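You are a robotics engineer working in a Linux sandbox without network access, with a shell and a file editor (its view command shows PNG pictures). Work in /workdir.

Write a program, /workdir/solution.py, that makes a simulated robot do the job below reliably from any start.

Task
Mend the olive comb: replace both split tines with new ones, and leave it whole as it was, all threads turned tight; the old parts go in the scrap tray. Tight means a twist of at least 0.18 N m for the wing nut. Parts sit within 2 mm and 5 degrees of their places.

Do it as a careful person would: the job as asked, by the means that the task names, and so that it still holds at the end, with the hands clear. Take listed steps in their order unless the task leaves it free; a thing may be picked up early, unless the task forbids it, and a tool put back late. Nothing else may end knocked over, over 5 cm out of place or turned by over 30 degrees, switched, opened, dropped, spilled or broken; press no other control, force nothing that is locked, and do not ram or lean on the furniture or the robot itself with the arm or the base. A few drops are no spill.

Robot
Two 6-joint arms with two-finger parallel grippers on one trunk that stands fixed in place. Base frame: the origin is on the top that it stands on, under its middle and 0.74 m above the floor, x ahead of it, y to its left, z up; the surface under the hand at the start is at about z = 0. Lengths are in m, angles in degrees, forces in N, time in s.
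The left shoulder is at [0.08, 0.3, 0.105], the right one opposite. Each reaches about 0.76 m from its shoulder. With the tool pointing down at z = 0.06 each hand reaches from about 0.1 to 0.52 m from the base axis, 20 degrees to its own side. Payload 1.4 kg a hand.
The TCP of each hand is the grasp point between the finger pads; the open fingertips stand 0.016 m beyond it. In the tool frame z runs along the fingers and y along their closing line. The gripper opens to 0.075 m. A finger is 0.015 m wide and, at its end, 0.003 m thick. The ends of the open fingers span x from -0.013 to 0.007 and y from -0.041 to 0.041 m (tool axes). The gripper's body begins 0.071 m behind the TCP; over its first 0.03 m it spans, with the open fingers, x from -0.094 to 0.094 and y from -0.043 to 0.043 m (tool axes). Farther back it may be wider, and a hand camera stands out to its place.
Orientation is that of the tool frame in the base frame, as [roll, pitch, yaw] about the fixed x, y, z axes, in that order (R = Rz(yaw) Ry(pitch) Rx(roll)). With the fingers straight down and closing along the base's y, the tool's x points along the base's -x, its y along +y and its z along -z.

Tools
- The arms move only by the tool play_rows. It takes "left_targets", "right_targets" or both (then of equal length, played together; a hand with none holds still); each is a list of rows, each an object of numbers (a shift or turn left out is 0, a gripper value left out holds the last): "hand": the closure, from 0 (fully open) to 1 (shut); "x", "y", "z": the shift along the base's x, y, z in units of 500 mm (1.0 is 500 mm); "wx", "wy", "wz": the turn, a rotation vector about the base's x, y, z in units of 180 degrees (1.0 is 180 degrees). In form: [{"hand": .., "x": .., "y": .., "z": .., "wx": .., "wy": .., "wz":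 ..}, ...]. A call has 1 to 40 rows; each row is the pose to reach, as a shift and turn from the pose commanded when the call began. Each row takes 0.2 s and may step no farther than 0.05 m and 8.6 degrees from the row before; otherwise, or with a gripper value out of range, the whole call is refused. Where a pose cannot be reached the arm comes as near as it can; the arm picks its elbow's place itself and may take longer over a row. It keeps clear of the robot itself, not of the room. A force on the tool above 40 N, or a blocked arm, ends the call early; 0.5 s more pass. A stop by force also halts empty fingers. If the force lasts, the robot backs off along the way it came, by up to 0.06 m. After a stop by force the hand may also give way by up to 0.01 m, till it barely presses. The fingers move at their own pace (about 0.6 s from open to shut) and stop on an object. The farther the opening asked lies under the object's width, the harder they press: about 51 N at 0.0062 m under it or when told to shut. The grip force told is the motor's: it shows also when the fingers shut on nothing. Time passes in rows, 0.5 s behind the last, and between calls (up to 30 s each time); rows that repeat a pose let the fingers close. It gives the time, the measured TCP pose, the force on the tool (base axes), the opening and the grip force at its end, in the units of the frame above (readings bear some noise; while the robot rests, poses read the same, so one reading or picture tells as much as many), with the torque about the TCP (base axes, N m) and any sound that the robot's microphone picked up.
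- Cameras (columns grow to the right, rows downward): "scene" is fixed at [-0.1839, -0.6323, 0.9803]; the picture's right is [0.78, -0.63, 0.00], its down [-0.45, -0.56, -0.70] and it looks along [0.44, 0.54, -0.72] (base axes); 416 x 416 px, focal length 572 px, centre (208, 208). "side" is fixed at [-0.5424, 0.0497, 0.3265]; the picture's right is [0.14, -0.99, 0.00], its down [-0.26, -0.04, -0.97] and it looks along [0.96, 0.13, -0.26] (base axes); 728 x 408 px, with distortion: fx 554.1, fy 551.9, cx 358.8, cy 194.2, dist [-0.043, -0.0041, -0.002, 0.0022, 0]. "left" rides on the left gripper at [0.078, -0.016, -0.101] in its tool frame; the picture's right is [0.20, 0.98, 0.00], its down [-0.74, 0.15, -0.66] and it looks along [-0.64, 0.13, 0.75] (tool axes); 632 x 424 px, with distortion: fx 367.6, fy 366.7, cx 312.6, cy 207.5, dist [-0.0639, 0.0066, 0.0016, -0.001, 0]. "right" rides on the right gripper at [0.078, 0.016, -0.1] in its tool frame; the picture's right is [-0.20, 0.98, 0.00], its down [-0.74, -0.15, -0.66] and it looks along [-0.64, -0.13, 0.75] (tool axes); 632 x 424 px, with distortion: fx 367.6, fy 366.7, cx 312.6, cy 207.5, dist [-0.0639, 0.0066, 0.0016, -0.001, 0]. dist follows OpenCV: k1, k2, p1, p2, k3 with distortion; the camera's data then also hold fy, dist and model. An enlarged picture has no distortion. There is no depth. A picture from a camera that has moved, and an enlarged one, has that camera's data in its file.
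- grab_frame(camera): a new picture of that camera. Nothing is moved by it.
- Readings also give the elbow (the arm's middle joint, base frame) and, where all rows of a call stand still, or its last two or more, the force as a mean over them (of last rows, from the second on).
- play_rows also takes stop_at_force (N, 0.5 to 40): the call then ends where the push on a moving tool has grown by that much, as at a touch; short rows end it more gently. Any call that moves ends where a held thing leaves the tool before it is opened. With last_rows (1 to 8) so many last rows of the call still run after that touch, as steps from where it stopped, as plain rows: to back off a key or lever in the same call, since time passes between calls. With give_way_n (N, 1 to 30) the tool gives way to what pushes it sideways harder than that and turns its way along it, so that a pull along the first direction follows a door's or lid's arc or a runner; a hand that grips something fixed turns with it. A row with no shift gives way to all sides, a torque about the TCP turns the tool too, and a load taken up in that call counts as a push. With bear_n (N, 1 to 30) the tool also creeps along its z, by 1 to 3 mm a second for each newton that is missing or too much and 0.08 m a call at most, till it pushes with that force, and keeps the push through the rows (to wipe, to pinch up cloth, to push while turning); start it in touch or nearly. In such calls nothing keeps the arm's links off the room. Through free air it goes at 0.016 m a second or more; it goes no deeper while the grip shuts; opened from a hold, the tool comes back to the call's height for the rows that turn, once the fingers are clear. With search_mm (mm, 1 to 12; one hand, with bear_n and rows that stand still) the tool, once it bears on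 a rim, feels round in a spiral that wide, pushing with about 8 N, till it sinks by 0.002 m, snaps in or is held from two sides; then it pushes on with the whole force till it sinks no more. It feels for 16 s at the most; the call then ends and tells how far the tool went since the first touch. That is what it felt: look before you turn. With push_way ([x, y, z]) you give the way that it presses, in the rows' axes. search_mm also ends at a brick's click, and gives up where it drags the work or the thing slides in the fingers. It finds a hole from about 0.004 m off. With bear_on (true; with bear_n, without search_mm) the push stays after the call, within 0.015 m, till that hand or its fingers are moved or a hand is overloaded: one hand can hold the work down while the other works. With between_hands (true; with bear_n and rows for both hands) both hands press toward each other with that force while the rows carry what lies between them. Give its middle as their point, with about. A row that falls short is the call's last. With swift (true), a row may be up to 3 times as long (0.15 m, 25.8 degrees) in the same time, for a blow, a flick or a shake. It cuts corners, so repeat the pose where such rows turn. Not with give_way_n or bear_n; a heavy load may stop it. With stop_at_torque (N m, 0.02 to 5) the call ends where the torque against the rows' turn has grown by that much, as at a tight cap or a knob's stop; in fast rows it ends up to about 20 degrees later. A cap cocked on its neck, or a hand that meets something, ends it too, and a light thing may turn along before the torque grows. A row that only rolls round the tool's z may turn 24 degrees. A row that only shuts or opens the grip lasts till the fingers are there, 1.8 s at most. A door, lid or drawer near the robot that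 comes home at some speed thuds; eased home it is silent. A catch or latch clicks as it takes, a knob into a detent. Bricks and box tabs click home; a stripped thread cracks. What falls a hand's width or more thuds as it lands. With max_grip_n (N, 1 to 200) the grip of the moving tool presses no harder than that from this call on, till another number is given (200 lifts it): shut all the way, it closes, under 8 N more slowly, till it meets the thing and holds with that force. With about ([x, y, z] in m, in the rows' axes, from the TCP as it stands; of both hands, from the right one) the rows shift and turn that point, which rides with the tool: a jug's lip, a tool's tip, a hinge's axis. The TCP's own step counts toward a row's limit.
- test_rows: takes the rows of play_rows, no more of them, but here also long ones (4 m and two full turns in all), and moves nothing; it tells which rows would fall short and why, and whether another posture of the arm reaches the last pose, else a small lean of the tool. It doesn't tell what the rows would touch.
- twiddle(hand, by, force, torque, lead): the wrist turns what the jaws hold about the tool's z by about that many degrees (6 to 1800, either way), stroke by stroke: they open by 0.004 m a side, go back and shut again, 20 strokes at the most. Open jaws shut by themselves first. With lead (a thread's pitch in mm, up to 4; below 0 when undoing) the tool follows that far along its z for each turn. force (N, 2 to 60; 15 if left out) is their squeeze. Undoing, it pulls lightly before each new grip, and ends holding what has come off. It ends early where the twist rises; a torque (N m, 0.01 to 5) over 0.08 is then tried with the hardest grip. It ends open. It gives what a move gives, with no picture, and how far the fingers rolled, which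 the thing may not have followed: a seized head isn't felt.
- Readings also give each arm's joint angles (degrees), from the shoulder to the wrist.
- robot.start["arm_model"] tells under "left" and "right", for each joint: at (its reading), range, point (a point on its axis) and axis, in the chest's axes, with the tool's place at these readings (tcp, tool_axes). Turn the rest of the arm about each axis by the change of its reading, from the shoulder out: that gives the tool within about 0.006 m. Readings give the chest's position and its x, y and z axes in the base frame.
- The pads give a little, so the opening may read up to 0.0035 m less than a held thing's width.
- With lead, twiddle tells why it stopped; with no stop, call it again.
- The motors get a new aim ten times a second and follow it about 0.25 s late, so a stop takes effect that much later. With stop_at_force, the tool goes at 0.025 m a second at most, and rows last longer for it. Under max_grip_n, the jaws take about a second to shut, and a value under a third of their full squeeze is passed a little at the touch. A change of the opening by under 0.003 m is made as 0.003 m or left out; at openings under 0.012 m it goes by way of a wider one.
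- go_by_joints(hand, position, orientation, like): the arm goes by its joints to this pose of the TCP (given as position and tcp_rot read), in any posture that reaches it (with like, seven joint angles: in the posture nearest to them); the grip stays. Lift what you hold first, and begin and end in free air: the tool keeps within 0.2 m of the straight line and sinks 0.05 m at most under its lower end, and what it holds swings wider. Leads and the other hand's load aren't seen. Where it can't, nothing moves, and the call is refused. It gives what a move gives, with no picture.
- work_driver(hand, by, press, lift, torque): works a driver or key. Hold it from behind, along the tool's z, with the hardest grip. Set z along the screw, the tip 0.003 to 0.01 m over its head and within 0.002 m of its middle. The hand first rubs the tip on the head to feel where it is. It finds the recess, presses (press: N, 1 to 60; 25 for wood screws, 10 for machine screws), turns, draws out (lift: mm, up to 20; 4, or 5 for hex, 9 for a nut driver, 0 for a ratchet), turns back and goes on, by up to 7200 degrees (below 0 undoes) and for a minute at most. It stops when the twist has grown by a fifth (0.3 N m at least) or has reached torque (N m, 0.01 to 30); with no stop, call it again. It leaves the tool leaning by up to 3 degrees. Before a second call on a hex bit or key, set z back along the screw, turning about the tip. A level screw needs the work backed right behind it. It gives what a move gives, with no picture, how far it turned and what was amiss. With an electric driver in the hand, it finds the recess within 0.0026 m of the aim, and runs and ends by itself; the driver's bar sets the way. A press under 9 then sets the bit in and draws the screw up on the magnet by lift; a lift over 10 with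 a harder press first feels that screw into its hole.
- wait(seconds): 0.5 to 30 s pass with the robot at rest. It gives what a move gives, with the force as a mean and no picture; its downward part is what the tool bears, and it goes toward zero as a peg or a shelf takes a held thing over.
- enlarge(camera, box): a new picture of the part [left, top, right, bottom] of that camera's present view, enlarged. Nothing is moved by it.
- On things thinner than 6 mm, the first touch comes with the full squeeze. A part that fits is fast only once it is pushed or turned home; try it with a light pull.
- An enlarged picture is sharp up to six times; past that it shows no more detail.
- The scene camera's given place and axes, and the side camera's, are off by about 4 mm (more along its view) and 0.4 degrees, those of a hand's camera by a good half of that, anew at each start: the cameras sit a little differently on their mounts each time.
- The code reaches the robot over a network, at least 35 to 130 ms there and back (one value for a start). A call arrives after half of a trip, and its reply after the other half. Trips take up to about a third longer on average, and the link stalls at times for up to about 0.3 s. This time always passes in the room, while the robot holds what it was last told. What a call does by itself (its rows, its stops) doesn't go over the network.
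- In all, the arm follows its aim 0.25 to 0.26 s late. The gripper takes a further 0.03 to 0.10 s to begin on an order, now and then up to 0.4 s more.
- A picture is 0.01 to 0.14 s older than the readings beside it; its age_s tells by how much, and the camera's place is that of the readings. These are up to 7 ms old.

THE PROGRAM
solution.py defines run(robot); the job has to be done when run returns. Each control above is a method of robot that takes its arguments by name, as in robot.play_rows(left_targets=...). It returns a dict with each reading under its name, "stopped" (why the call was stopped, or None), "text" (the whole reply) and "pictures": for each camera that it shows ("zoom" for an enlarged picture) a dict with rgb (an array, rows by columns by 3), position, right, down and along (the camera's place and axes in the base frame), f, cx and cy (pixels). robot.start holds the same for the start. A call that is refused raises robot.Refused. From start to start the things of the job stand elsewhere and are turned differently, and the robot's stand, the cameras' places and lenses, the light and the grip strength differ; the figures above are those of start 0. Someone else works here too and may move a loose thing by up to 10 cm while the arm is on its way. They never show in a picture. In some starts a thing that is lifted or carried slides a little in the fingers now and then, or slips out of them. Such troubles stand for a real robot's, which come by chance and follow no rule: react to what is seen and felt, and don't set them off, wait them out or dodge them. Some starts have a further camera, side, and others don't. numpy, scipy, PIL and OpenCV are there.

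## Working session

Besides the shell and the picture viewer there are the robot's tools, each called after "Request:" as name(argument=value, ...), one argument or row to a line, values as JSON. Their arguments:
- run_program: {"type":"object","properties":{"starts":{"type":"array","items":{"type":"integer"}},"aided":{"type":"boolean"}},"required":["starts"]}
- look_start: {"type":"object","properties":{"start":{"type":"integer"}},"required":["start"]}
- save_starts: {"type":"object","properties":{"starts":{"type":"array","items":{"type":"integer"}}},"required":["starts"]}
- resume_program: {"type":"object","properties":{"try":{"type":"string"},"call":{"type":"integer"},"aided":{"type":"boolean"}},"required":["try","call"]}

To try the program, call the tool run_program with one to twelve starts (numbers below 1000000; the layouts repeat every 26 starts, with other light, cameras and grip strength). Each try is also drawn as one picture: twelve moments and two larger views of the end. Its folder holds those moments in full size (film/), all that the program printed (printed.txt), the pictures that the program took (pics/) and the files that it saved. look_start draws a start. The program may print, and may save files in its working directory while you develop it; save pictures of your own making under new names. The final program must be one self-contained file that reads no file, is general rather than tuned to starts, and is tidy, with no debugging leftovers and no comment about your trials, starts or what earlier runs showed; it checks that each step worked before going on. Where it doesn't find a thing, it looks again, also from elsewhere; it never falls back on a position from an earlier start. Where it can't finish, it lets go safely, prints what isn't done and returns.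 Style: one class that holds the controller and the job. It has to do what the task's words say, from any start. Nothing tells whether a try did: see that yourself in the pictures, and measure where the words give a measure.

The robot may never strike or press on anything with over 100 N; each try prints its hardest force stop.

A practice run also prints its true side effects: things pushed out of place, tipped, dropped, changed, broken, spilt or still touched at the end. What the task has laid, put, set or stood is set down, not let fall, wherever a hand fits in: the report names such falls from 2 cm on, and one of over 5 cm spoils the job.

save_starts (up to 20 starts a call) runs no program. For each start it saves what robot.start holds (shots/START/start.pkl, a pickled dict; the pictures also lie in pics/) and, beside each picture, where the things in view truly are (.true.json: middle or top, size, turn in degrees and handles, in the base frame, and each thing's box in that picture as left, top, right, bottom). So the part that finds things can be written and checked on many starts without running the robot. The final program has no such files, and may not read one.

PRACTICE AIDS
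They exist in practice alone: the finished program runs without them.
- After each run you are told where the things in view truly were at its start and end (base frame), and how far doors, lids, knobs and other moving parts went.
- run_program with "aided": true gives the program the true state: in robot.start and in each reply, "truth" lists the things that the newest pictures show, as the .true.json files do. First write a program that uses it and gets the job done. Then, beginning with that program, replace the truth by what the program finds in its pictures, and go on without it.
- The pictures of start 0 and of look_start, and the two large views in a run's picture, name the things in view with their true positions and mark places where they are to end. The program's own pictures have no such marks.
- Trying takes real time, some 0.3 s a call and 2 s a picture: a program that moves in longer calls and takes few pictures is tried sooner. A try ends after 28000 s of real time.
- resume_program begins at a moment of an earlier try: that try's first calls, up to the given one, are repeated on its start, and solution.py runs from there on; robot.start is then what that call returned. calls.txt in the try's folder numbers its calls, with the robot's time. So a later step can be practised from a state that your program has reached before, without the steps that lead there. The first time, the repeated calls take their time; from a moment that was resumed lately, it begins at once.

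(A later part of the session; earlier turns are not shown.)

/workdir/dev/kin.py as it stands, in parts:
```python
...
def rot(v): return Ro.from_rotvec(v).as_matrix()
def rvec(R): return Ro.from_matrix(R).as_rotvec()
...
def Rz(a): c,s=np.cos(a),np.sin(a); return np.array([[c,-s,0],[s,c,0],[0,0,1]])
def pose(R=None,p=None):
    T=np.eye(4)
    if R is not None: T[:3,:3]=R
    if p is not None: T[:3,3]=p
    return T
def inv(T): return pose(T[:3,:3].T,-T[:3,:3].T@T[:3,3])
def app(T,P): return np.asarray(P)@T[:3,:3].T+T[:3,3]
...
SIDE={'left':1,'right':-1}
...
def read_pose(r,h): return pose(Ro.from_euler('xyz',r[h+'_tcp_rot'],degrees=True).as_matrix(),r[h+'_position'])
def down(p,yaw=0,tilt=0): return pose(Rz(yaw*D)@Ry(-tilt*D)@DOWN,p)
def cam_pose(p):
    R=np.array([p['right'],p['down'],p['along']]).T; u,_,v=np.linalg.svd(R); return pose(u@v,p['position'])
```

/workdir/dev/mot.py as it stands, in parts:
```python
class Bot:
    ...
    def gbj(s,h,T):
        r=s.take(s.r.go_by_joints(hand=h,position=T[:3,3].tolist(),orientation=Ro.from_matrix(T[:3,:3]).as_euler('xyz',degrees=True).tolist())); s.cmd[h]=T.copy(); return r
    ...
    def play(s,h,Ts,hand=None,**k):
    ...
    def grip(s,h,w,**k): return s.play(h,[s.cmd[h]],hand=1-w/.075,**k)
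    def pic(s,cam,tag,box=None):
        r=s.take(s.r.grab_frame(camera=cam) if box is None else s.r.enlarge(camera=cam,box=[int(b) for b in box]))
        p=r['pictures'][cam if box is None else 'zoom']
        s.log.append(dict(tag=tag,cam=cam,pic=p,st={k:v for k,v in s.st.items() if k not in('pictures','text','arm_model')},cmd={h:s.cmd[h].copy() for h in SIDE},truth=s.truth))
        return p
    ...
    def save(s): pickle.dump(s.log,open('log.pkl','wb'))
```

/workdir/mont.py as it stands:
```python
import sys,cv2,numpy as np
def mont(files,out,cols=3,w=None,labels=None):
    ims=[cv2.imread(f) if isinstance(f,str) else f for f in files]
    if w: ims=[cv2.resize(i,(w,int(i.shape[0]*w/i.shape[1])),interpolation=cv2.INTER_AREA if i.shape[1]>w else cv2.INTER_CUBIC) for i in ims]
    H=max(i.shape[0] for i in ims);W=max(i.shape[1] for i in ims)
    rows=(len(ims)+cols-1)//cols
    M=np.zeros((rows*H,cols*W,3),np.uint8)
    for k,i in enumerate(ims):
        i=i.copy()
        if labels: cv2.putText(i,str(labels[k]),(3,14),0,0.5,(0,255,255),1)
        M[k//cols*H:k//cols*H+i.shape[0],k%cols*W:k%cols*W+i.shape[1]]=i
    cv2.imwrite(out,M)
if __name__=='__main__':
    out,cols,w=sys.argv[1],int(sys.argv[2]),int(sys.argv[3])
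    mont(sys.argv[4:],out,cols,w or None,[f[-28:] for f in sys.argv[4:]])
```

View /workdir/v/a.png

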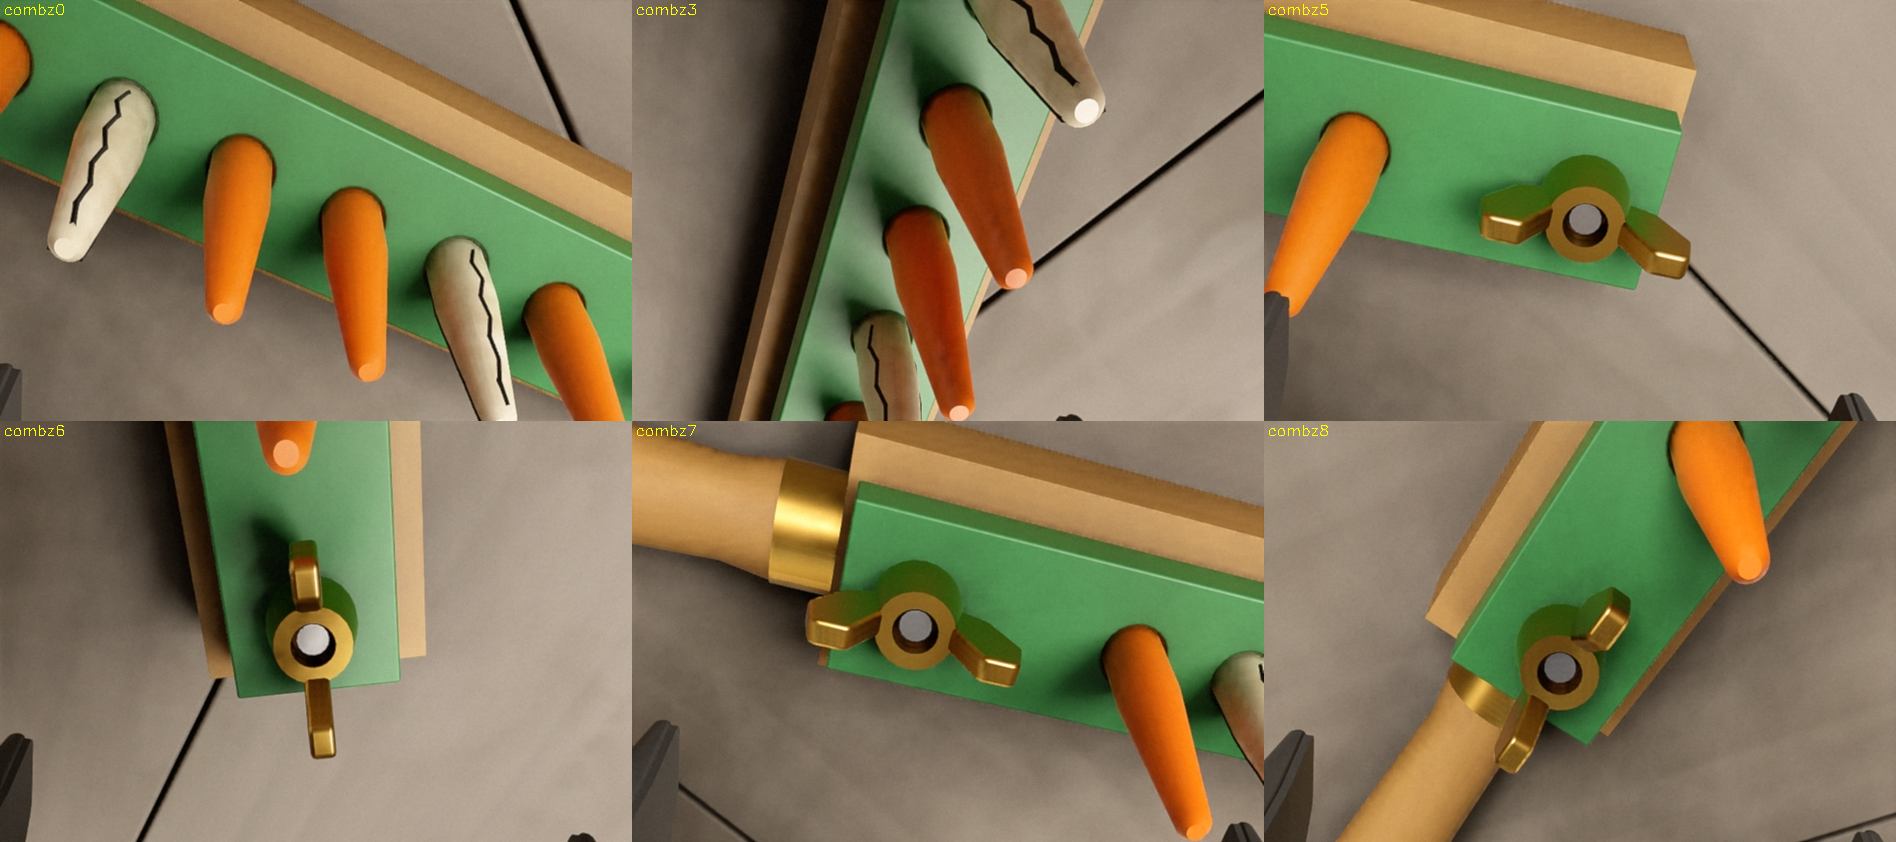

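```bash
cd /workdir; cat > dev/vis.py <<'E'
from scipy import ndimage
MM=1e-3
TABLE,WOOD,GREEN,ORANGE,WHITE,BRASS,STEEL,HOLE,BROWN,FINGER,BLIND=range(11)
TINT=np.array([[0,0],[.17,-.36],[-.75,-.35],[.62,-1.2],[-.05,-.02],[.15,-.85],[-.1,.12],[0,0],[.32,-.2],[-.03,.08],[0,0]])
def ring(r,z,x=0,n=32):
    a=np.arange(n)*2*np.pi/n; r=r*(1+1.64/n**2*2)
    return np.c_[x+r*np.cos(a),r*np.sin(a),np.full(n,z)]
def rect(x0,x1,y0,y1,z): return np.array([[x0,y0,z],[x1,y0,z],[x1,y1,z],[x0,y1,z]],float)
def loft(A,B,mat):
    A=np.asarray(A,float)*MM;B=np.asarray(B,float)*MM; n=len(A); i=np.arange(n); j=(i+1)%n
    mid=(A.mean(0)+B.mean(0))/2
    N=np.vstack([np.cross(B[j]-A[i],B[i]-A[j]),np.cross(A[n//3]-A[0],A[-(n//3)]-A[0]),np.cross(B[n//3]-B[0],B[-(n//3)]-B[0])])
    N/=np.linalg.norm(N,axis=1)[:,None]; Q=np.vstack([(A+B+A[j]+B[j])/4,A[0],B[0]])
    N*=np.sign(((Q-mid)*N).sum(1))[:,None]
    return dict(N=N,d=(N*Q).sum(1),a=np.vstack([A,B,A]),b=np.vstack([A[j],B[j],B]),f=np.r_[i,i,i],g=np.r_[i*0+n,i*0+n+1,(i-1)%n],mat=mat,mid=mid,rad=np.linalg.norm(np.vstack([A,B])-mid,axis=1).max())
def box(x0,x1,y0,y1,z0,z1,mat): return loft(rect(x0,x1,y0,y1,z0),rect(x0,x1,y0,y1,z1),mat)
def lathe(prof,mat,x=0,order=(0,1,2),shift=(0,0,0)):
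    o=list(order)
    return [loft(ring(r0,z0,x)[:,o]+shift,ring(r1,z1,x)[:,o]+shift,mat) for (r0,z0),(r1,z1) in zip(prof,prof[1:]) if z1>z0]
def cast(parts,rays):
    t=np.full(len(rays),np.inf); mat=np.zeros(len(rays),int); nor=np.zeros((len(rays),3))
    for solids,T in parts:
        o=-T[:3,:3].T@T[:3,3]; R=rays@T[:3,:3]
        for s in solids:
            c=s['mid']-o; k=np.flatnonzero((R@c)**2>c@c-s['rad']**2)
            if not len(k): continue
            den=R[k]@s['N'].T; den[den==0]=1e-12; u=(s['d']-s['N']@o)/den
            ent=np.where(den<0,u,-np.inf); f=ent.argmax(1); t0=ent.max(1)
            ok=(t0<np.where(den>0,u,np.inf).min(1))&(t0>0)&(t0<t[k]); k=k[ok]
            t[k]=t0[ok]; mat[k]=s['mat']; nor[k]=s['N'][f[ok]]@T[:3,:3].T
    return t,mat,nor
def expm(x): return pose(rot(x[3:]),x[:3])
def logm(T): return np.r_[T[:3,3],rvec(T[:3,:3])]
def skew(p): return np.cross(np.eye(3),p)
def adj(T):
    R=T[:3,:3]; return np.block([[R,skew(T[:3,3])@R],[np.zeros((3,3)),R]])
def spread(T,*sig):
    """covariance of a small motion given in frame T (mm, degrees)"""
    s=np.r_[np.broadcast_to(sig[0],3)*MM,np.broadcast_to(sig[1],3)*D]; A=adj(T)
    return A@np.diag(s**2)@A.T
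class View:
    def __init__(s,pic,white=None):
        rgb=pic['rgb']; s.f=pic['f']; s.c=np.array([pic['cx'],pic['cy']])-.5
        if 'dist' in pic:
            K=np.array([[s.f,0,s.c[0]],[0,pic['fy'],s.c[1]],[0,0,1]]); K2=K.copy(); K2[1,1]=s.f
            rgb=cv2.undistort(rgb,K,np.array(pic['dist'],float),None,K2)
        s.rgb=rgb; s.C=cam_pose(pic); s.size=np.array(rgb.shape[1::-1])
        s.img=rgb.astype(np.float32)
        L=np.log(cv2.GaussianBlur(s.img,(0,0),.7)+12)
        s.feat=np.dstack([L[...,0]-L[...,1],L[...,2]-L[...,1],np.log(cv2.GaussianBlur(s.img,(0,0),.7).mean(2)+25)])
        if white is None:
            ab=s.feat[::4,::4].reshape(-1,3); ab=ab[(ab[:,2]>4.3)&(np.abs(ab[:,0]-.1)<.3)&(np.abs(ab[:,1]+.1)<.3)]
            white=np.median(ab[:,:2],0) if len(ab)>50 else np.zeros(2)
        s.white=white; s.feat[...,:2]-=white
    def px(s,X): return X[...,:2]/np.maximum(X[...,2:],1e-3)*s.f+s.c
    def ray(s,u):
        r=np.concatenate([(u-s.c)/s.f,np.ones(u.shape[:-1]+(1,))],-1); return r/np.linalg.norm(r,axis=-1,keepdims=True)
    def at(s,img,u):
        u=u.astype(np.float32); return cv2.remap(img,u[...,0],u[...,1],cv2.INTER_LINEAR,borderMode=cv2.BORDER_REPLICATE)
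def outline(v,solids,T,others=(),gap=5,side=2.,margin=4):
    o=-T[:3,:3].T@T[:3,3]; P=[];E=[];S=[]
    for n,s in enumerate(solids):
        fr=s['N']@o>s['d']; f,g=s['f'],s['g']
        k=np.flatnonzero((fr[f]!=fr[g])|(fr[f]&((s['N'][f]*s['N'][g]).sum(1)<.75)))
        if not len(k): continue
        a,b=s['a'][k],s['b'][k]
        cum=np.r_[0,np.cumsum(np.linalg.norm(b-a,axis=1)*v.f/max(np.linalg.norm(s['mid']-o),.05))]
        w=np.arange(gap/2,cum[-1],gap); e=np.searchsorted(cum,w)-1; w=(w-cum[e])/(cum[e+1]-cum[e])
        P.append(a[e]+w[:,None]*(b-a)[e]); E.append((b-a)[e]); S.append(np.c_[e*0+n,k[e],w])
    P=np.vstack(P);E=np.vstack(E);S=np.vstack(S); E/=np.linalg.norm(E,axis=1)[:,None]
    X=app(T,P); u=v.px(X); t=v.px(X+1e-4*E@T[:3,:3].T)-u; ln=np.linalg.norm(t,axis=1)
    k=(X[:,2]>.02)&(u>margin).all(1)&(u<v.size-margin).all(1)&(ln*X[:,2]/v.f>.3e-4)
    P,X,u,t,S=P[k],X[k],u[k],t[k]/ln[k,None],S[k]; n=np.c_[t[:,1],-t[:,0]]
    parts=[(solids,T),*others]; m=len(P)
    d,mat,nor=cast(parts,v.ray(np.vstack([u-side*n,u+side*n,u]))); r=np.linalg.norm(X,axis=1)
    A,B=mat[:m],mat[m:2*m]
    k=(d[2*m:]>r-1*MM)&((A!=B)|((nor[:m]*nor[m:2*m]).sum(1)<.6))&(A!=BLIND)&(B!=BLIND)
    own=np.array([s['mat'] for s in solids])[S[:,0].astype(int)]; k&=(A==own)|(B==own)
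    return dict(P=P[k],u=u[k],n=n[k],A=A[k],B=B[k],S=S[k],own=own[k],rng=r[k])
def jac(v,T,o):
    X=app(T,o['P']); g=np.c_[o['n'],-(o['n']*X[:,:2]).sum(1)/X[:,2]]*v.f/X[:,2:]@T[:3,:3]
    return np.c_[g,np.cross(o['P'],g)]
def edge_scores(v,o,reach):
    step=max(.5,reach/16); s=np.arange(-reach,reach+1e-6,step); w=max(1.,step*1.2)
    u=o['u'][:,None]+s[None,:,None]*o['n'][:,None]; n=o['n'][:,None]; t=n[...,::-1]*[1,-1]
    side=lambda k:sum(v.at(v.feat,u+k*n+j*t) for j in(-1.2,0,1.2))/3
    g=side(w)-side(-w)
    want=TINT[o['B']]-TINT[o['A']]; size=np.linalg.norm(want,axis=1); tinted=(size>.2)&(o['A']!=HOLE)&(o['B']!=HOLE)
    want=want/np.maximum(size,1e-6)[:,None]
    wide=side(w+1.2)-side(-w-1.2); agree=(wide[...,:2]*want[:,None]).sum(2)/np.maximum(size,.2)[:,None]
    mag=np.sqrt((g[...,:2]**2).sum(2)*.5+g[...,2]**2)
    gate=np.where(tinted[:,None],np.clip(agree*3.,0.03,1),.5)
    sign=(o['A']==HOLE)*1.-(o['B']==HOLE)+(o['A']==FINGER)-(o['B']==FINGER)
    gate=np.where((sign[:,None]*g[...,2]<0)&~tinted[:,None],.05,gate)
    peak=np.zeros_like(mag,bool); peak[:,1:-1]=(mag[:,1:-1]>mag[:,:-2])&(mag[:,1:-1]>=mag[:,2:])
    score=peak*gate*mag**2/(mag**2+.08**2)*(.6+.4*np.minimum(mag/.4,1))
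    k=np.argsort(-score,1)[:,:4]; i=np.arange(len(k))[:,None]; score=score[i,k]; pos=s[k]
    # place each edge where the plain picture is half-way between its two sides
    q=np.linspace(-2,2,9)*w; p=(pos[...,None]+q).reshape(len(k),-1); u=o['u'][:,None]+p[...,None]*n
    c=sum(v.at(v.img,u+j*t) for j in(-1.2,0,1.2)).reshape(len(k),4,9,3)
    dc=np.diff(c,axis=2); m=np.maximum((dc*dc[:,:,2:6].sum(2,keepdims=True)).sum(3),0)**2+1e-9
    return pos+(m*(q[1:]+q[:-1])/2).sum(2)/m.sum(2),score
def assign(pos,score,pred,sig):
    e=pos-pred[:,None]; w=score*np.exp(-.5*(e/sig)**2); tot=w.sum(1)
    return (w*e).sum(1)/(tot+1e-9),tot/(tot+.15)
def fit(v,solids,T0,cov,others=(),reaches=(12,5,3),T=None,gap=5,keep=None):
    T=T0.copy() if T is None else T; info=np.linalg.inv(cov)
    for reach in reaches:
        o=outline(v,solids,T,others,gap,side=min(max(1.5,reach/4),3))
        if len(o['P'])<12: return T,cov,0,None
        pos,score=edge_scores(v,o,reach); J=jac(v,T,o); x=np.zeros(6); x0=logm(inv(T0)@T)
        for sig in np.geomspace(reach*.6,max(.6,reach*.12),10):
            e,w=assign(pos,score,J@x,sig); w=w/(1.5*sig)**2/4
            H=J.T@(J*w[:,None])+info; x+=np.linalg.solve(H,J.T@(w*e)-info@(x+x0))
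        T=T@expm(x)
    e,w=assign(pos,score,J@x,.8); o.update(e=e,w=w,J=J,shift=J@x)
    return T,np.linalg.inv(H),w.mean(),o
def tint_maps(v,blur):
    ab=v.feat[...,:2]; maps=np.zeros((len(TINT),)+ab.shape[:2],np.float32)
    size=np.linalg.norm(ab,axis=2)+1e-6
    for m,tol in((WOOD,.3),(GREEN,.65),(ORANGE,.22),(BRASS,.3),(BROWN,.35)):
        r=np.linalg.norm(TINT[m]); ang=np.arccos(np.clip(ab@TINT[m]/r/size,-1,1)); k=size/r
        maps[m]=np.exp(-.5*(ang/tol)**2)*np.clip((k-(.15 if m==GREEN else .4))/.25,0,1)*(np.clip((2.3-k)/.6,0,1) if m in(WOOD,BROWN) else 1)
        maps[m]=cv2.GaussianBlur(maps[m],(0,0),blur)
    return maps
def search(v,solids,T0,cov,others=(),n=2500,off=4.,seed=0):
    rng=np.random.default_rng(seed); T=T0; info=np.linalg.inv(cov); x=np.zeros(6); C=cov
    for blur,count in((1.5*off,n),(off,n//3),(off/2,n//3),(off/2,n//5)):
        maps=tint_maps(v,blur) ; o=outline(v,solids,T,others,gap=9,side=off/2,margin=-60 if count==n else 0)
        k=o['A']!=o['B']
        if k.sum()<8: break
        P,A,B=o['P'][k],o['A'][k],o['B'][k]; nn=o['n'][k]*off*1.2
        xs=rng.multivariate_normal(x,C,count); xs[0]=x
        Rs=T0[:3,:3]@Ro.from_rotvec(xs[:,3:]).as_matrix(); ts=app(T0,xs[:,:3])
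        u=v.px(np.einsum('kij,nj->kni',Rs,P)+ts[:,None]); hit=0
        for sg in(-1,1):
            q=np.rint(u+sg*nn).astype(int); ins=((q>=0)&(q<v.size)).all(2); q=np.clip(q,0,v.size-1)
            hit=hit+sg*ins*(maps[B,q[...,1],q[...,0]]-maps[A,q[...,1],q[...,0]])
        val=hit.sum(1)-.01*len(P)**.5*np.einsum('ki,ij,kj->k',xs,info,xs)
        top=xs[np.argsort(-val)[:12]]; x=top[0]; C=np.cov(top.T)*.25+C*.06; T=T0@expm(x)
    return T
def draw(v,o,scale=1):
    im=cv2.resize(v.rgb[...,::-1].copy(),None,fx=scale,fy=scale)
    if o is not None:
        for u,n,sh,w in zip(o['u'],o['n'],o['shift'],o['w']):
            p=((u+n*sh+.5)*scale-.5)*16; cv2.circle(im,(int(p[0]),int(p[1])),14,(255,255,0) if w>.4 else (255,0,255),-1,cv2.LINE_AA,4)
    return im
E
cat > dev/shapes.py <<'E'
PAR=dict(bx0=-122,bx1=122,by=24,bz=26,bz0=0,kx=120,ky=17,kz0=30,kz1=42,tr=6,tz1=54,tr2=2.8,tz2=101,tr3=1.6,tz3=104,cr=8.5,cz0=26,cz1=30,pr=4,hr=6.6,
  nr0=8.5,nr1=6.8,nz=12,nb=4.2,wt=2,w0=20,w0z=19,w1=19,w1z=22,w2=14,w2z=22,w3z=11,w4z=2,w5=18,w5z=12,sr=3.3,sz=51,fr=11,fx=135,hz=13,hr1=11,hr2=13,hx=238,sh=4.6,ph=4.3,pz=12,pr0=3,pz1=14,sr0=4,sz0=50)
def body_s(p,holes=True):
    S=[box(p['bx0'],p['bx1'],-p['by'],p['by'],p['bz0'],p['bz'],WOOD)]
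    S+=lathe([(p['fr'],p['bx1']),(p['fr'],p['fx'])],BRASS,order=(2,0,1),shift=(0,0,p['hz']))
    S+=lathe([(p['hr1'],p['fx']),(p['hr1'],p['fx']+12),(p['hr2'],175),(p['hr2'],p['hx']-8),(p['hr2']-4,p['hx'])],WOOD,order=(2,0,1),shift=(0,0,p['hz']))
    for x in(-105,105): S+=lathe([(p['sr0'],p['bz']),(p['sr0'],p['sz0']),(p['sr'],p['sz'])],STEEL,x)
    if holes:
        for x in range(-60,61,24): S+=lathe([(p['ph'],p['bz']-1),(p['ph'],p['bz']+.02)],HOLE,x)
    return S
def bar_s(p):
    S=[box(-p['kx'],p['kx'],-p['ky'],p['ky'],p['kz0'],p['kz1'],GREEN)]
    for x in range(-60,61,24): S+=lathe([(p['hr'],41),(p['hr'],p['kz1']+.02)],HOLE,x)
    for x in(-105,105): S+=lathe([(p['sh'],41),(p['sh'],p['kz1']+.02)],HOLE,x)
    return S
def tine_s(p,x,mat):
    return lathe([(p['pr0'],p['pz']),(p['pr'],p['pz1']),(p['pr'],p['cz0']),(p['cr'],p['cz0']),(p['cr'],p['cz1']),(p['tr'],p['cz1']),(p['tr'],p['tz1']),(p['tr2'],p['tz2']),(p['tr3'],p['tz3'])],mat,x)
def nut_s(p,x=0,z=0):
    S=lathe([(p['nr0'],z),(p['nr1'],z+p['nz'])],BRASS,x)+lathe([(p['nb'],z+p['nz']-1),(p['nb'],z+p['nz']+.02)],HOLE,x)
    for s in(-1,1):
        W=np.array([(6,p['w4z']),(p['w5'],p['w5z']),(p['w0'],p['w0z']),(p['w1'],p['w1z']),(p['w2'],p['w2z']),(6,p['w3z'])],float)
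        S.append(loft(*[np.c_[x+s*W[:,0],np.full(len(W),y),z+W[:,1]] for y in(-p['wt'],p['wt'])],BRASS))
    return S
def comb_s(p):
    S=body_s(p,False)+bar_s(p)
    for i,x in enumerate(range(-60,61,24)): S+=tine_s(p,x,WHITE if i in(1,4) else ORANGE)
    return S+nut_s(p,-105,p['kz1'])+nut_s(p,105,p['kz1'])
def blind_s(w):
    S=[]
    for s in(-1,1):
        y=lambda a,b:sorted((s*(w*500+a),s*(w*500+b)))
        S.append(loft(rect(-14,9,*y(-3,6),19),rect(-85,10,*y(-3,26),-62),BLIND))
    return S+[box(-100,14,-65,65,-100,-60,BLIND)]
E
cat > use.py <<'E'
import os
exec(''.join(open('/workdir/dev/%s.py'%f).read() for f in('kin','vis','shapes')))
from mont import mont
E
cat > t.py <<'E'
from use import *
L=pickle.load(open('runs/005_start24/log.pkl','rb'))
W=pose(Rz(-101*D),[.2837,.251,0]); S=comb_s(PAR); ims=[]
for l in L:
    if not l['tag'].startswith('comb'): continue
    t0=time.time()
    v=View(l['pic']); Tt=read_pose(l['st'],'left'); T0=inv(v.C)@W
    cov=spread(inv(W)@Tt,6,3); oth=[(blind_s(.075),inv(v.C)@Tt)]
    if 'z' in l['tag']: T=Tl
    else: T=search(v,S,T0,cov,oth)
    t1=time.time()
    T,c,q,o=fit(v,S,T0,cov,oth,T=T); Tl=T
    true=W@inv(T)@inv(v.C)@Tt
    print(l['tag'],'q %.2f'%q,len(o['P']) if o else 0,'dp',((true[:3,3]-Tt[:3,3])*1000).round(1),'dr',(rvec(true[:3,:3]@Tt[:3,:3].T)/D).round(2),'%.2f %.2f'%(t1-t0,time.time()-t1),v.white)
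    ims.append(draw(v,o))
mont([ims[i] for i in(0,1,6,7,10,11,12,13,14,15,16,17)],'v/a.png',3)
E
python3 t.py
```

```text
comb0 q 0.75 691 dp [ 5.   3.8 -5.2] dr [0.81 0.86 2.16] 0.39 0.05 [ 0.0894 -0.1139]
combz0 q 0.60 1394 dp [ 4.6  4.1 -5.4] dr [0.64 0.82 2.03] 0.01 0.08 [ 0.107  -0.1352]
comb1 q 0.71 504 dp [ 2.6  6.1 -4.7] dr [0.19 1.12 1.92] 0.25 0.04 [ 0.0943 -0.1227]
combz1 q 0.65 1236 dp [ 2.3  5.8 -4.5] dr [0.09 1.04 1.75] 0.01 0.07 [ 0.1024 -0.1297]
comb2 q 0.71 728 dp [ 4.1  1.4 -5. ] dr [0.62 1.2  2.12] 0.33 0.05 [ 0.0917 -0.1204]
combz2 q 0.60 1089 dp [ 3.4  1.8 -4.6] dr [0.54 0.86 2.1 ] 0.01 0.07 [ 0.1017 -0.134 ]
comb3 q 0.70 623 dp [-0.3  6.6 -5.6] dr [0.43 1.28 1.83] 0.28 0.04 [ 0.0902 -0.1166]
combz3 q 0.65 1081 dp [-0.4  6.5 -6. ] dr [0.68 1.29 1.7 ] 0.01 0.06 [ 0.0929 -0.1175]
comb4 q 0.79 577 dp [-1.  -0.3 -5.5] dr [0.67 0.76 2.15] 0.29 0.04 [ 0.0966 -0.1223]
combz4 q 0.71 955 dp [-0.9 -0.  -6.4] dr [0.07 0.84 2.1 ] 0.01 0.06 [ 0.1061 -0.1304]
comb5 q 0.74 519 dp [ 4.1 -0.5 -4.6] dr [0.18 1.1  1.82] 0.27 0.04 [ 0.0883 -0.1114]
combz5 q 0.54 714 dp [ 3.1  0.2 -3.4] dr [-0.26  0.8   1.75] 0.01 0.04 [ 0.0909 -0.1162]
comb6 q 0.73 193 dp [ 1.4  3.4 -5.3] dr [0.07 1.15 1.78] 0.17 0.02 [ 0.0875 -0.1181]
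combz6 q 0.60 491 dp [ 1.6  3.3 -5.2] dr [0.17 1.29 1.53] 0.01 0.03 [ 0.0881 -0.1057]
comb7 q 0.71 812 dp [ 6.4  5.5 -5.3] dr [1.29 0.64 2.13] 0.36 0.05 [ 0.0937 -0.1187]
combz7 q 0.57 1008 dp [ 5.1  5.1 -4.3] dr [1.72 0.28 2.27] 0.01 0.05 [ 0.1114 -0.1389]
comb8 q 0.64 366 dp [ 3.1  2.3 -4.4] dr [1.52 0.22 2.32] 0.21 0.03 [ 0.0963 -0.1224]
combz8 q 0.50 851 dp [ 3.   2.1 -4.7] dr [1.4  0.23 2.13] 0.01 0.05 [ 0.1081 -0.1314]
comb9 q 0.66 178 dp [ 3.4  3.  -4.6] dr [0.02 1.12 1.43] 0.19 0.02 [ 0.0914 -0.1203]
combz9 q 0.66 326 dp [ 4.4  2.9 -6.7] dr [0.33 0.82 2.01] 0.01 0.03 [ 0.094  -0.1226]
```

View /workdir/v/a.png

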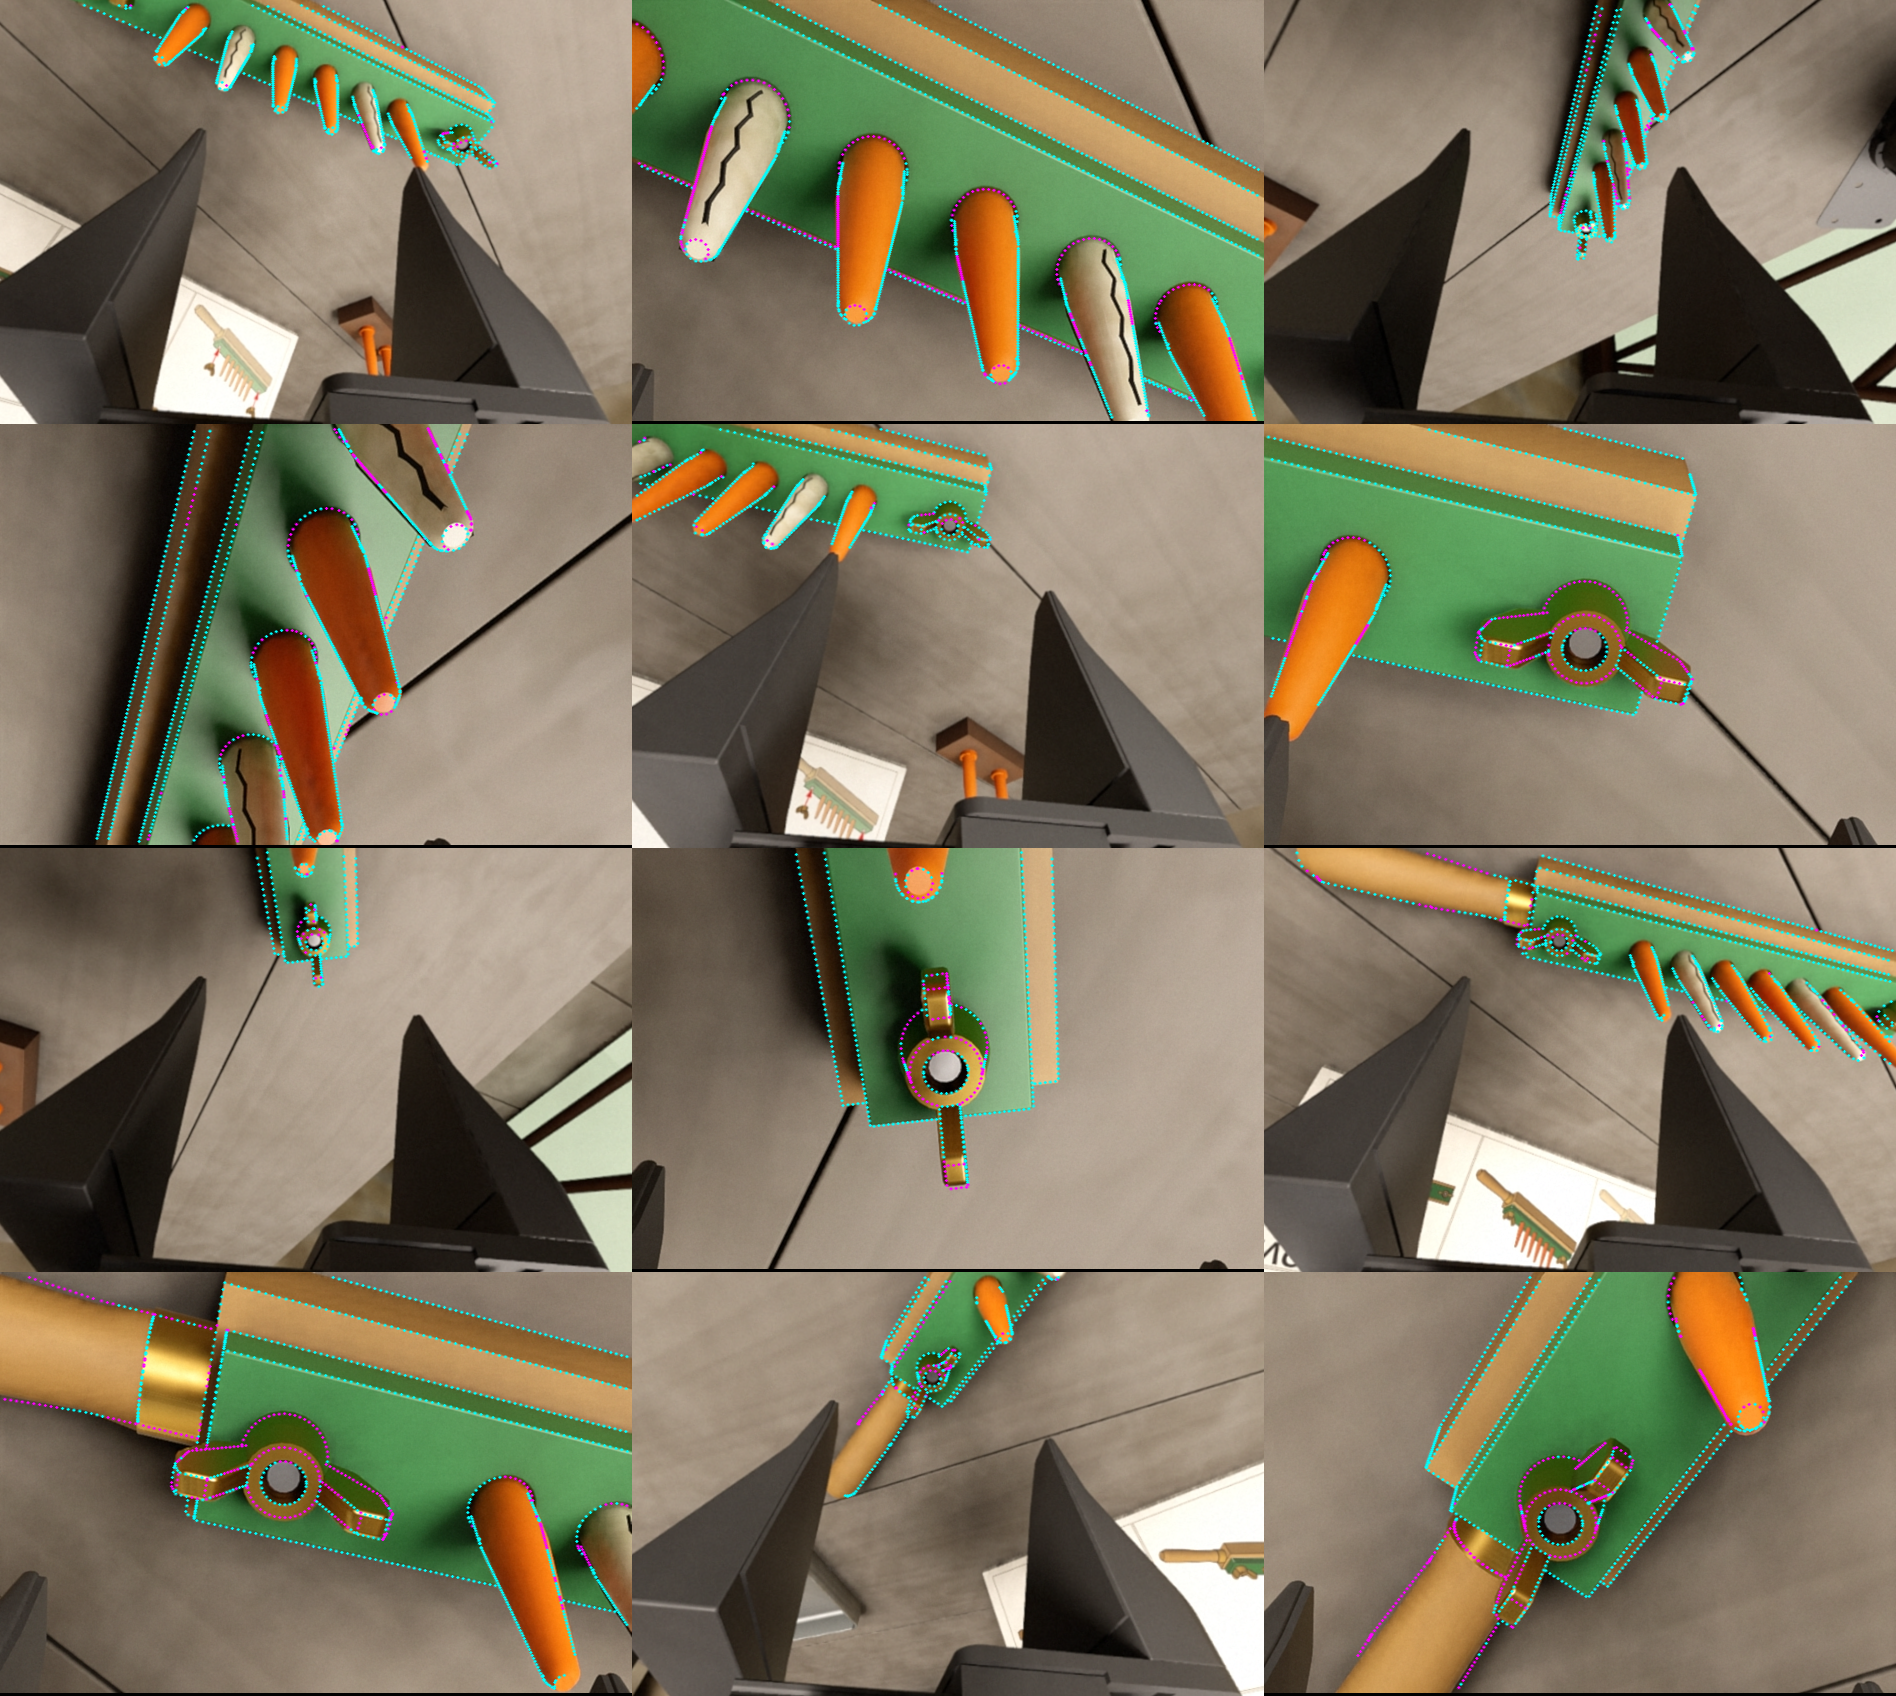

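```bash
cd /workdir; cat > calib.py <<'E'
from use import *
def pts(S,o):
    out=np.zeros((len(o['S']),3)); n=o['S'][:,0].astype(int); e=o['S'][:,1].astype(int); w=o['S'][:,2:]
    for k in np.unique(n):
        m=n==k; out[m]=S[k]['a'][e[m]]*(1-w[m])+S[k]['b'][e[m]]*w[m]
    return out
def calib(items,par,names,reaches=(8,6,5,4,3,3),sp=1.5):
    """items: dicts v, mk(par)->solids, T, cov, T0, oth"""
    par=dict(par); p0=np.array([par[n] for n in names],float)
    for reach in reaches:
        dat=[]; cache={}
        for it in items:
            mk=it['mk']
            if mk not in cache: cache[mk]=(mk(par),[mk({**par,n:par[n]+.01}) for n in names])
            S,dS=cache[mk]; v=it['v']; o=outline(v,S,it['T'],it['oth'],4,side=1.5)
            if len(o['P'])<12: dat.append(None); continue
            pos,sc=edge_scores(v,o,reach); J=jac(v,it['T'],o)
            G=np.array([((pts(s,o)-o['P'])*J[:,:3]).sum(1)/.01 for s in dS]).T
            dat.append([pos,sc,J,G,np.zeros(6)])
        y=np.zeros(len(names)); cur=np.array([par[n] for n in names],float)
        for sig in np.geomspace(reach*.5,max(.6,reach*.15),8):
            A=np.eye(len(names))/sp**2; b=-(cur+y-p0)/sp**2; keep=[]
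            for it,d in zip(items,dat):
                if d is None: continue
                pos,sc,J,G,x=d; e,w=assign(pos,sc,J@x+G@y,sig); w=w/sig**2/4; info=np.linalg.inv(it['cov'])
                H=np.linalg.inv(J.T@(J*w[:,None])+info); B=J.T@(G*w[:,None]); g=J.T@(w*e)-info@(x+logm(inv(it['T0'])@it['T']))
                A+=G.T@(G*w[:,None])-B.T@H@B; b+=G.T@(w*e)-B.T@H@g; keep.append((d,H,B,g))
            dy=np.linalg.solve(A,b); y+=dy
            for d,H,B,g in keep: d[4]+=H@(g-B@dy)
        for it,d in zip(items,dat):
            if d is not None: it['T']=it['T']@expm(d[4])
        for n,val in zip(names,cur+y): par[n]=val
    sd=np.sqrt(np.diag(np.linalg.inv(A)))
    print(', '.join('%s=%.2f(%.2f)'%(n,par[n],s) for n,s in zip(names,sd)))
    return par
E
cat > t.py <<'E'
from calib import *
L=pickle.load(open('runs/005_start24/log.pkl','rb'))
PAR.update(nz=13,tz1=58,fr=12,hr1=11.5,hr2=12)
W=pose(Rz(-101*D),[.2837,.251,0]); S=comb_s(PAR); items=[]
for l in L:
    if not l['tag'].startswith('comb'): continue
    v=View(l['pic']); Tt=read_pose(l['st'],'left'); T0=inv(v.C)@W
    cov=spread(inv(W)@Tt,6,3); oth=[(blind_s(.075),inv(v.C)@Tt)]
    T=Tl if 'z' in l['tag'] else search(v,S,T0,cov,oth)
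    T,c,q,o=fit(v,S,T0,cov,oth,T=T); Tl=T
    items.append(dict(v=v,mk=comb_s,T=T,T0=T0,cov=cov,oth=oth,Tt=Tt,tag=l['tag']))
names='bx0 bx1 by bz bz0 kx ky kz0 tr tz1 tr2 tz2 tr3 tz3 hr nr0 nr1 nz nb wt w0 w0z w1 w1z w2 w2z w3z w4z w5 w5z fr fx hz hr1 hr2 hx'.split()
P=calib(items,PAR,names)
ims=[];S=comb_s(P)
for it in items:
    v=it['v'];Tt=it['Tt'];T,c,q,o=fit(v,S,it['T0'],it['cov'],it['oth'],T=it['T'],reaches=(3,))
    true=W@inv(T)@inv(v.C)@Tt
    print(it['tag'],'q %.2f'%q,'dp',((true[:3,3]-Tt[:3,3])*1000).round(1),'dr',(rvec(true[:3,:3]@Tt[:3,:3].T)/D).round(2))
    ims.append(draw(v,o,2))
mont([ims[11][100:700,300:1000],ims[15][100:700,100:800]],'v/a.png',2)
E
python3 t.py
```

```text
bx0=-121.87(0.06), bx1=122.00(0.05), by=23.97(0.01), bz=26.39(0.05), bz0=0.91(0.15), kx=119.87(0.03), ky=16.88(0.01), kz0=30.54(0.06), tr=6.05(0.01), tz1=59.07(0.10), tr2=2.83(0.01), tz2=101.69(0.08), tr3=1.55(0.01), tz3=104.11(0.08), hr=6.83(0.01), nr0=8.86(0.02), nr1=7.50(0.02), nz=12.13(0.06), nb=4.26(0.02), wt=2.38(0.01), w0=19.18(0.08), w0z=18.68(1.43), w1=19.03(0.04), w1z=20.92(0.11), w2=12.67(0.05), w2z=21.87(0.10), w3z=9.84(0.17), w4z=-2.05(0.27), w5=19.46(0.07), w5z=13.35(0.19), fr=12.37(0.05), fx=134.97(0.06), hz=14.04(0.12), hr1=10.44(0.04), hr2=11.84(0.05), hx=240.45(0.44)
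comb0 q 0.77 dp [ 4.9  3.9 -4.8] dr [0.71 0.84 2.11]
combz0 q 0.79 dp [ 4.7  4.2 -4.9] dr [0.65 0.84 2.02]
comb1 q 0.72 dp [ 3.   6.3 -5. ] dr [0.23 1.22 1.87]
combz1 q 0.77 dp [ 2.8  6.  -5. ] dr [0.36 1.1  1.77]
comb2 q 0.76 dp [ 4.1  1.4 -4.9] dr [0.63 1.21 2.15]
combz2 q 0.76 dp [ 3.9  1.5 -4.9] dr [0.63 1.06 2.19]
comb3 q 0.70 dp [-0.2  6.5 -5. ] dr [0.34 1.39 1.82]
combz3 q 0.74 dp [-0.4  6.8 -5.7] dr [0.52 1.32 1.78]
comb4 q 0.81 dp [-0.9 -0.7 -5.7] dr [0.6  0.79 2.1 ]
combz4 q 0.81 dp [-1.  -0.7 -6.4] dr [0.51 0.77 2.04]
comb5 q 0.75 dp [ 3.9 -0.3 -4.3] dr [0.02 1.03 1.84]
combz5 q 0.74 dp [ 3.7 -0.1 -4.3] dr [-0.09  0.86  1.78]
comb6 q 0.77 dp [ 1.3  3.6 -5.4] dr [-0.14  1.18  1.83]
combz6 q 0.77 dp [ 1.4  3.7 -5.7] dr [-0.03  1.18  1.79]
comb7 q 0.74 dp [ 6.4  5.5 -5.4] dr [1.25 0.63 2.01]
combz7 q 0.74 dp [ 5.9  5.7 -5. ] dr [1.33 0.56 2.1 ]
comb8 q 0.73 dp [ 3.3  2.1 -5.1] dr [1.38 0.33 1.99]
combz8 q 0.74 dp [ 3.3  2.3 -5.2] dr [1.19 0.27 2.1 ]
comb9 q 0.72 dp [ 3.5  3.1 -4.2] dr [-0.12  1.19  1.56]
combz9 q 0.78 dp [ 4.3  3.4 -5.4] dr [-0.    1.22  1.55]
```

View /workdir/v/a.png

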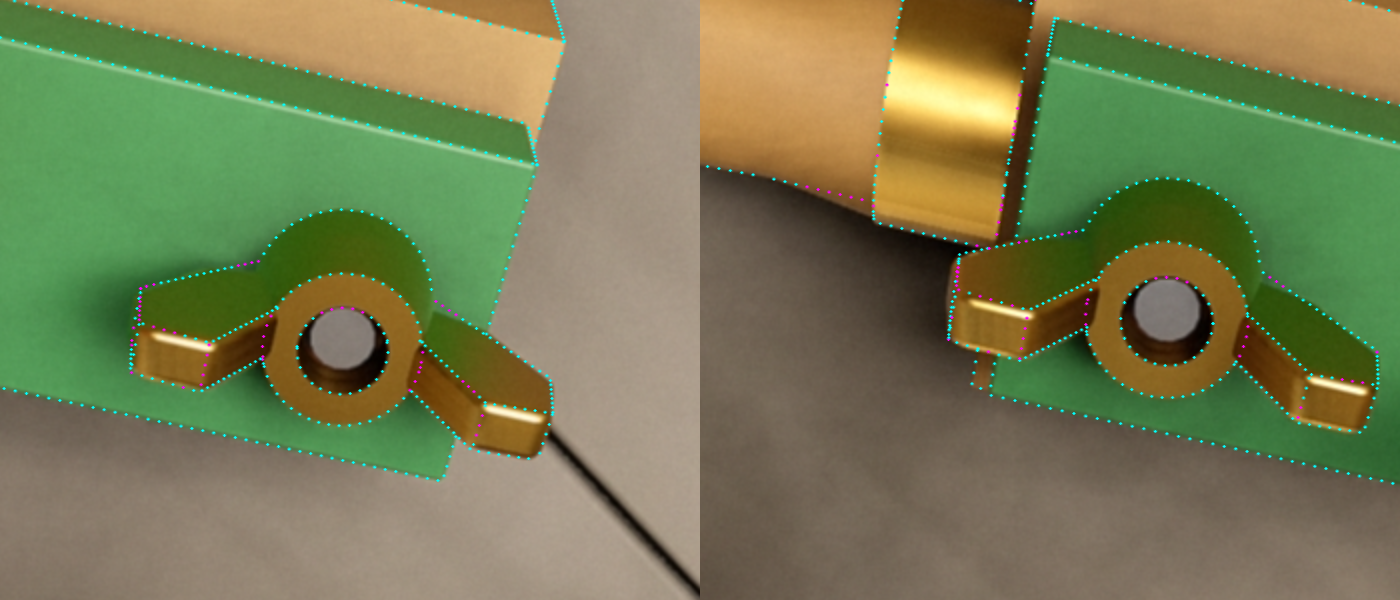

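```bash
cd /workdir; cat >> dev/shapes.py <<'E'
PAR.update(kx=119.9,ky=16.9,kz0=30.1,kz1=41.7,tz1=58.6,tr2=2.83,tz2=101.4,tr3=1.55,tz3=103.9,hr=6.8,nr0=8.7,nr1=7.5,nz=12.1,nb=4.25,wt=2.38,w0=19.7,w0z=17,w1=19,w1z=21.2,w2=12.7,w2z=21.9,w3z=9.9,w4z=0,w5=19.5,w5z=13.2,fr=12.3,hz=13.3,hr1=10.5,hr2=12,hx=238)
E
cat > dev/e3.py <<'E'
def run(robot):
    b=Bot(robot)
    for h in SIDE:
        b.gbj(h,down([.27,.40*SIDE[h],.16],25*SIDE[h],8))
        for w in (.075,.045,.02,0):
            b.grip(h,w); b.play(h,[b.cmd[h]]); b.pic(h,'f%d'%(w*1000),[150,80,480,300])
    b.save()
E
cat dev/kin.py dev/mot.py dev/e3.py > solution.py
```

```text
(no output)
```

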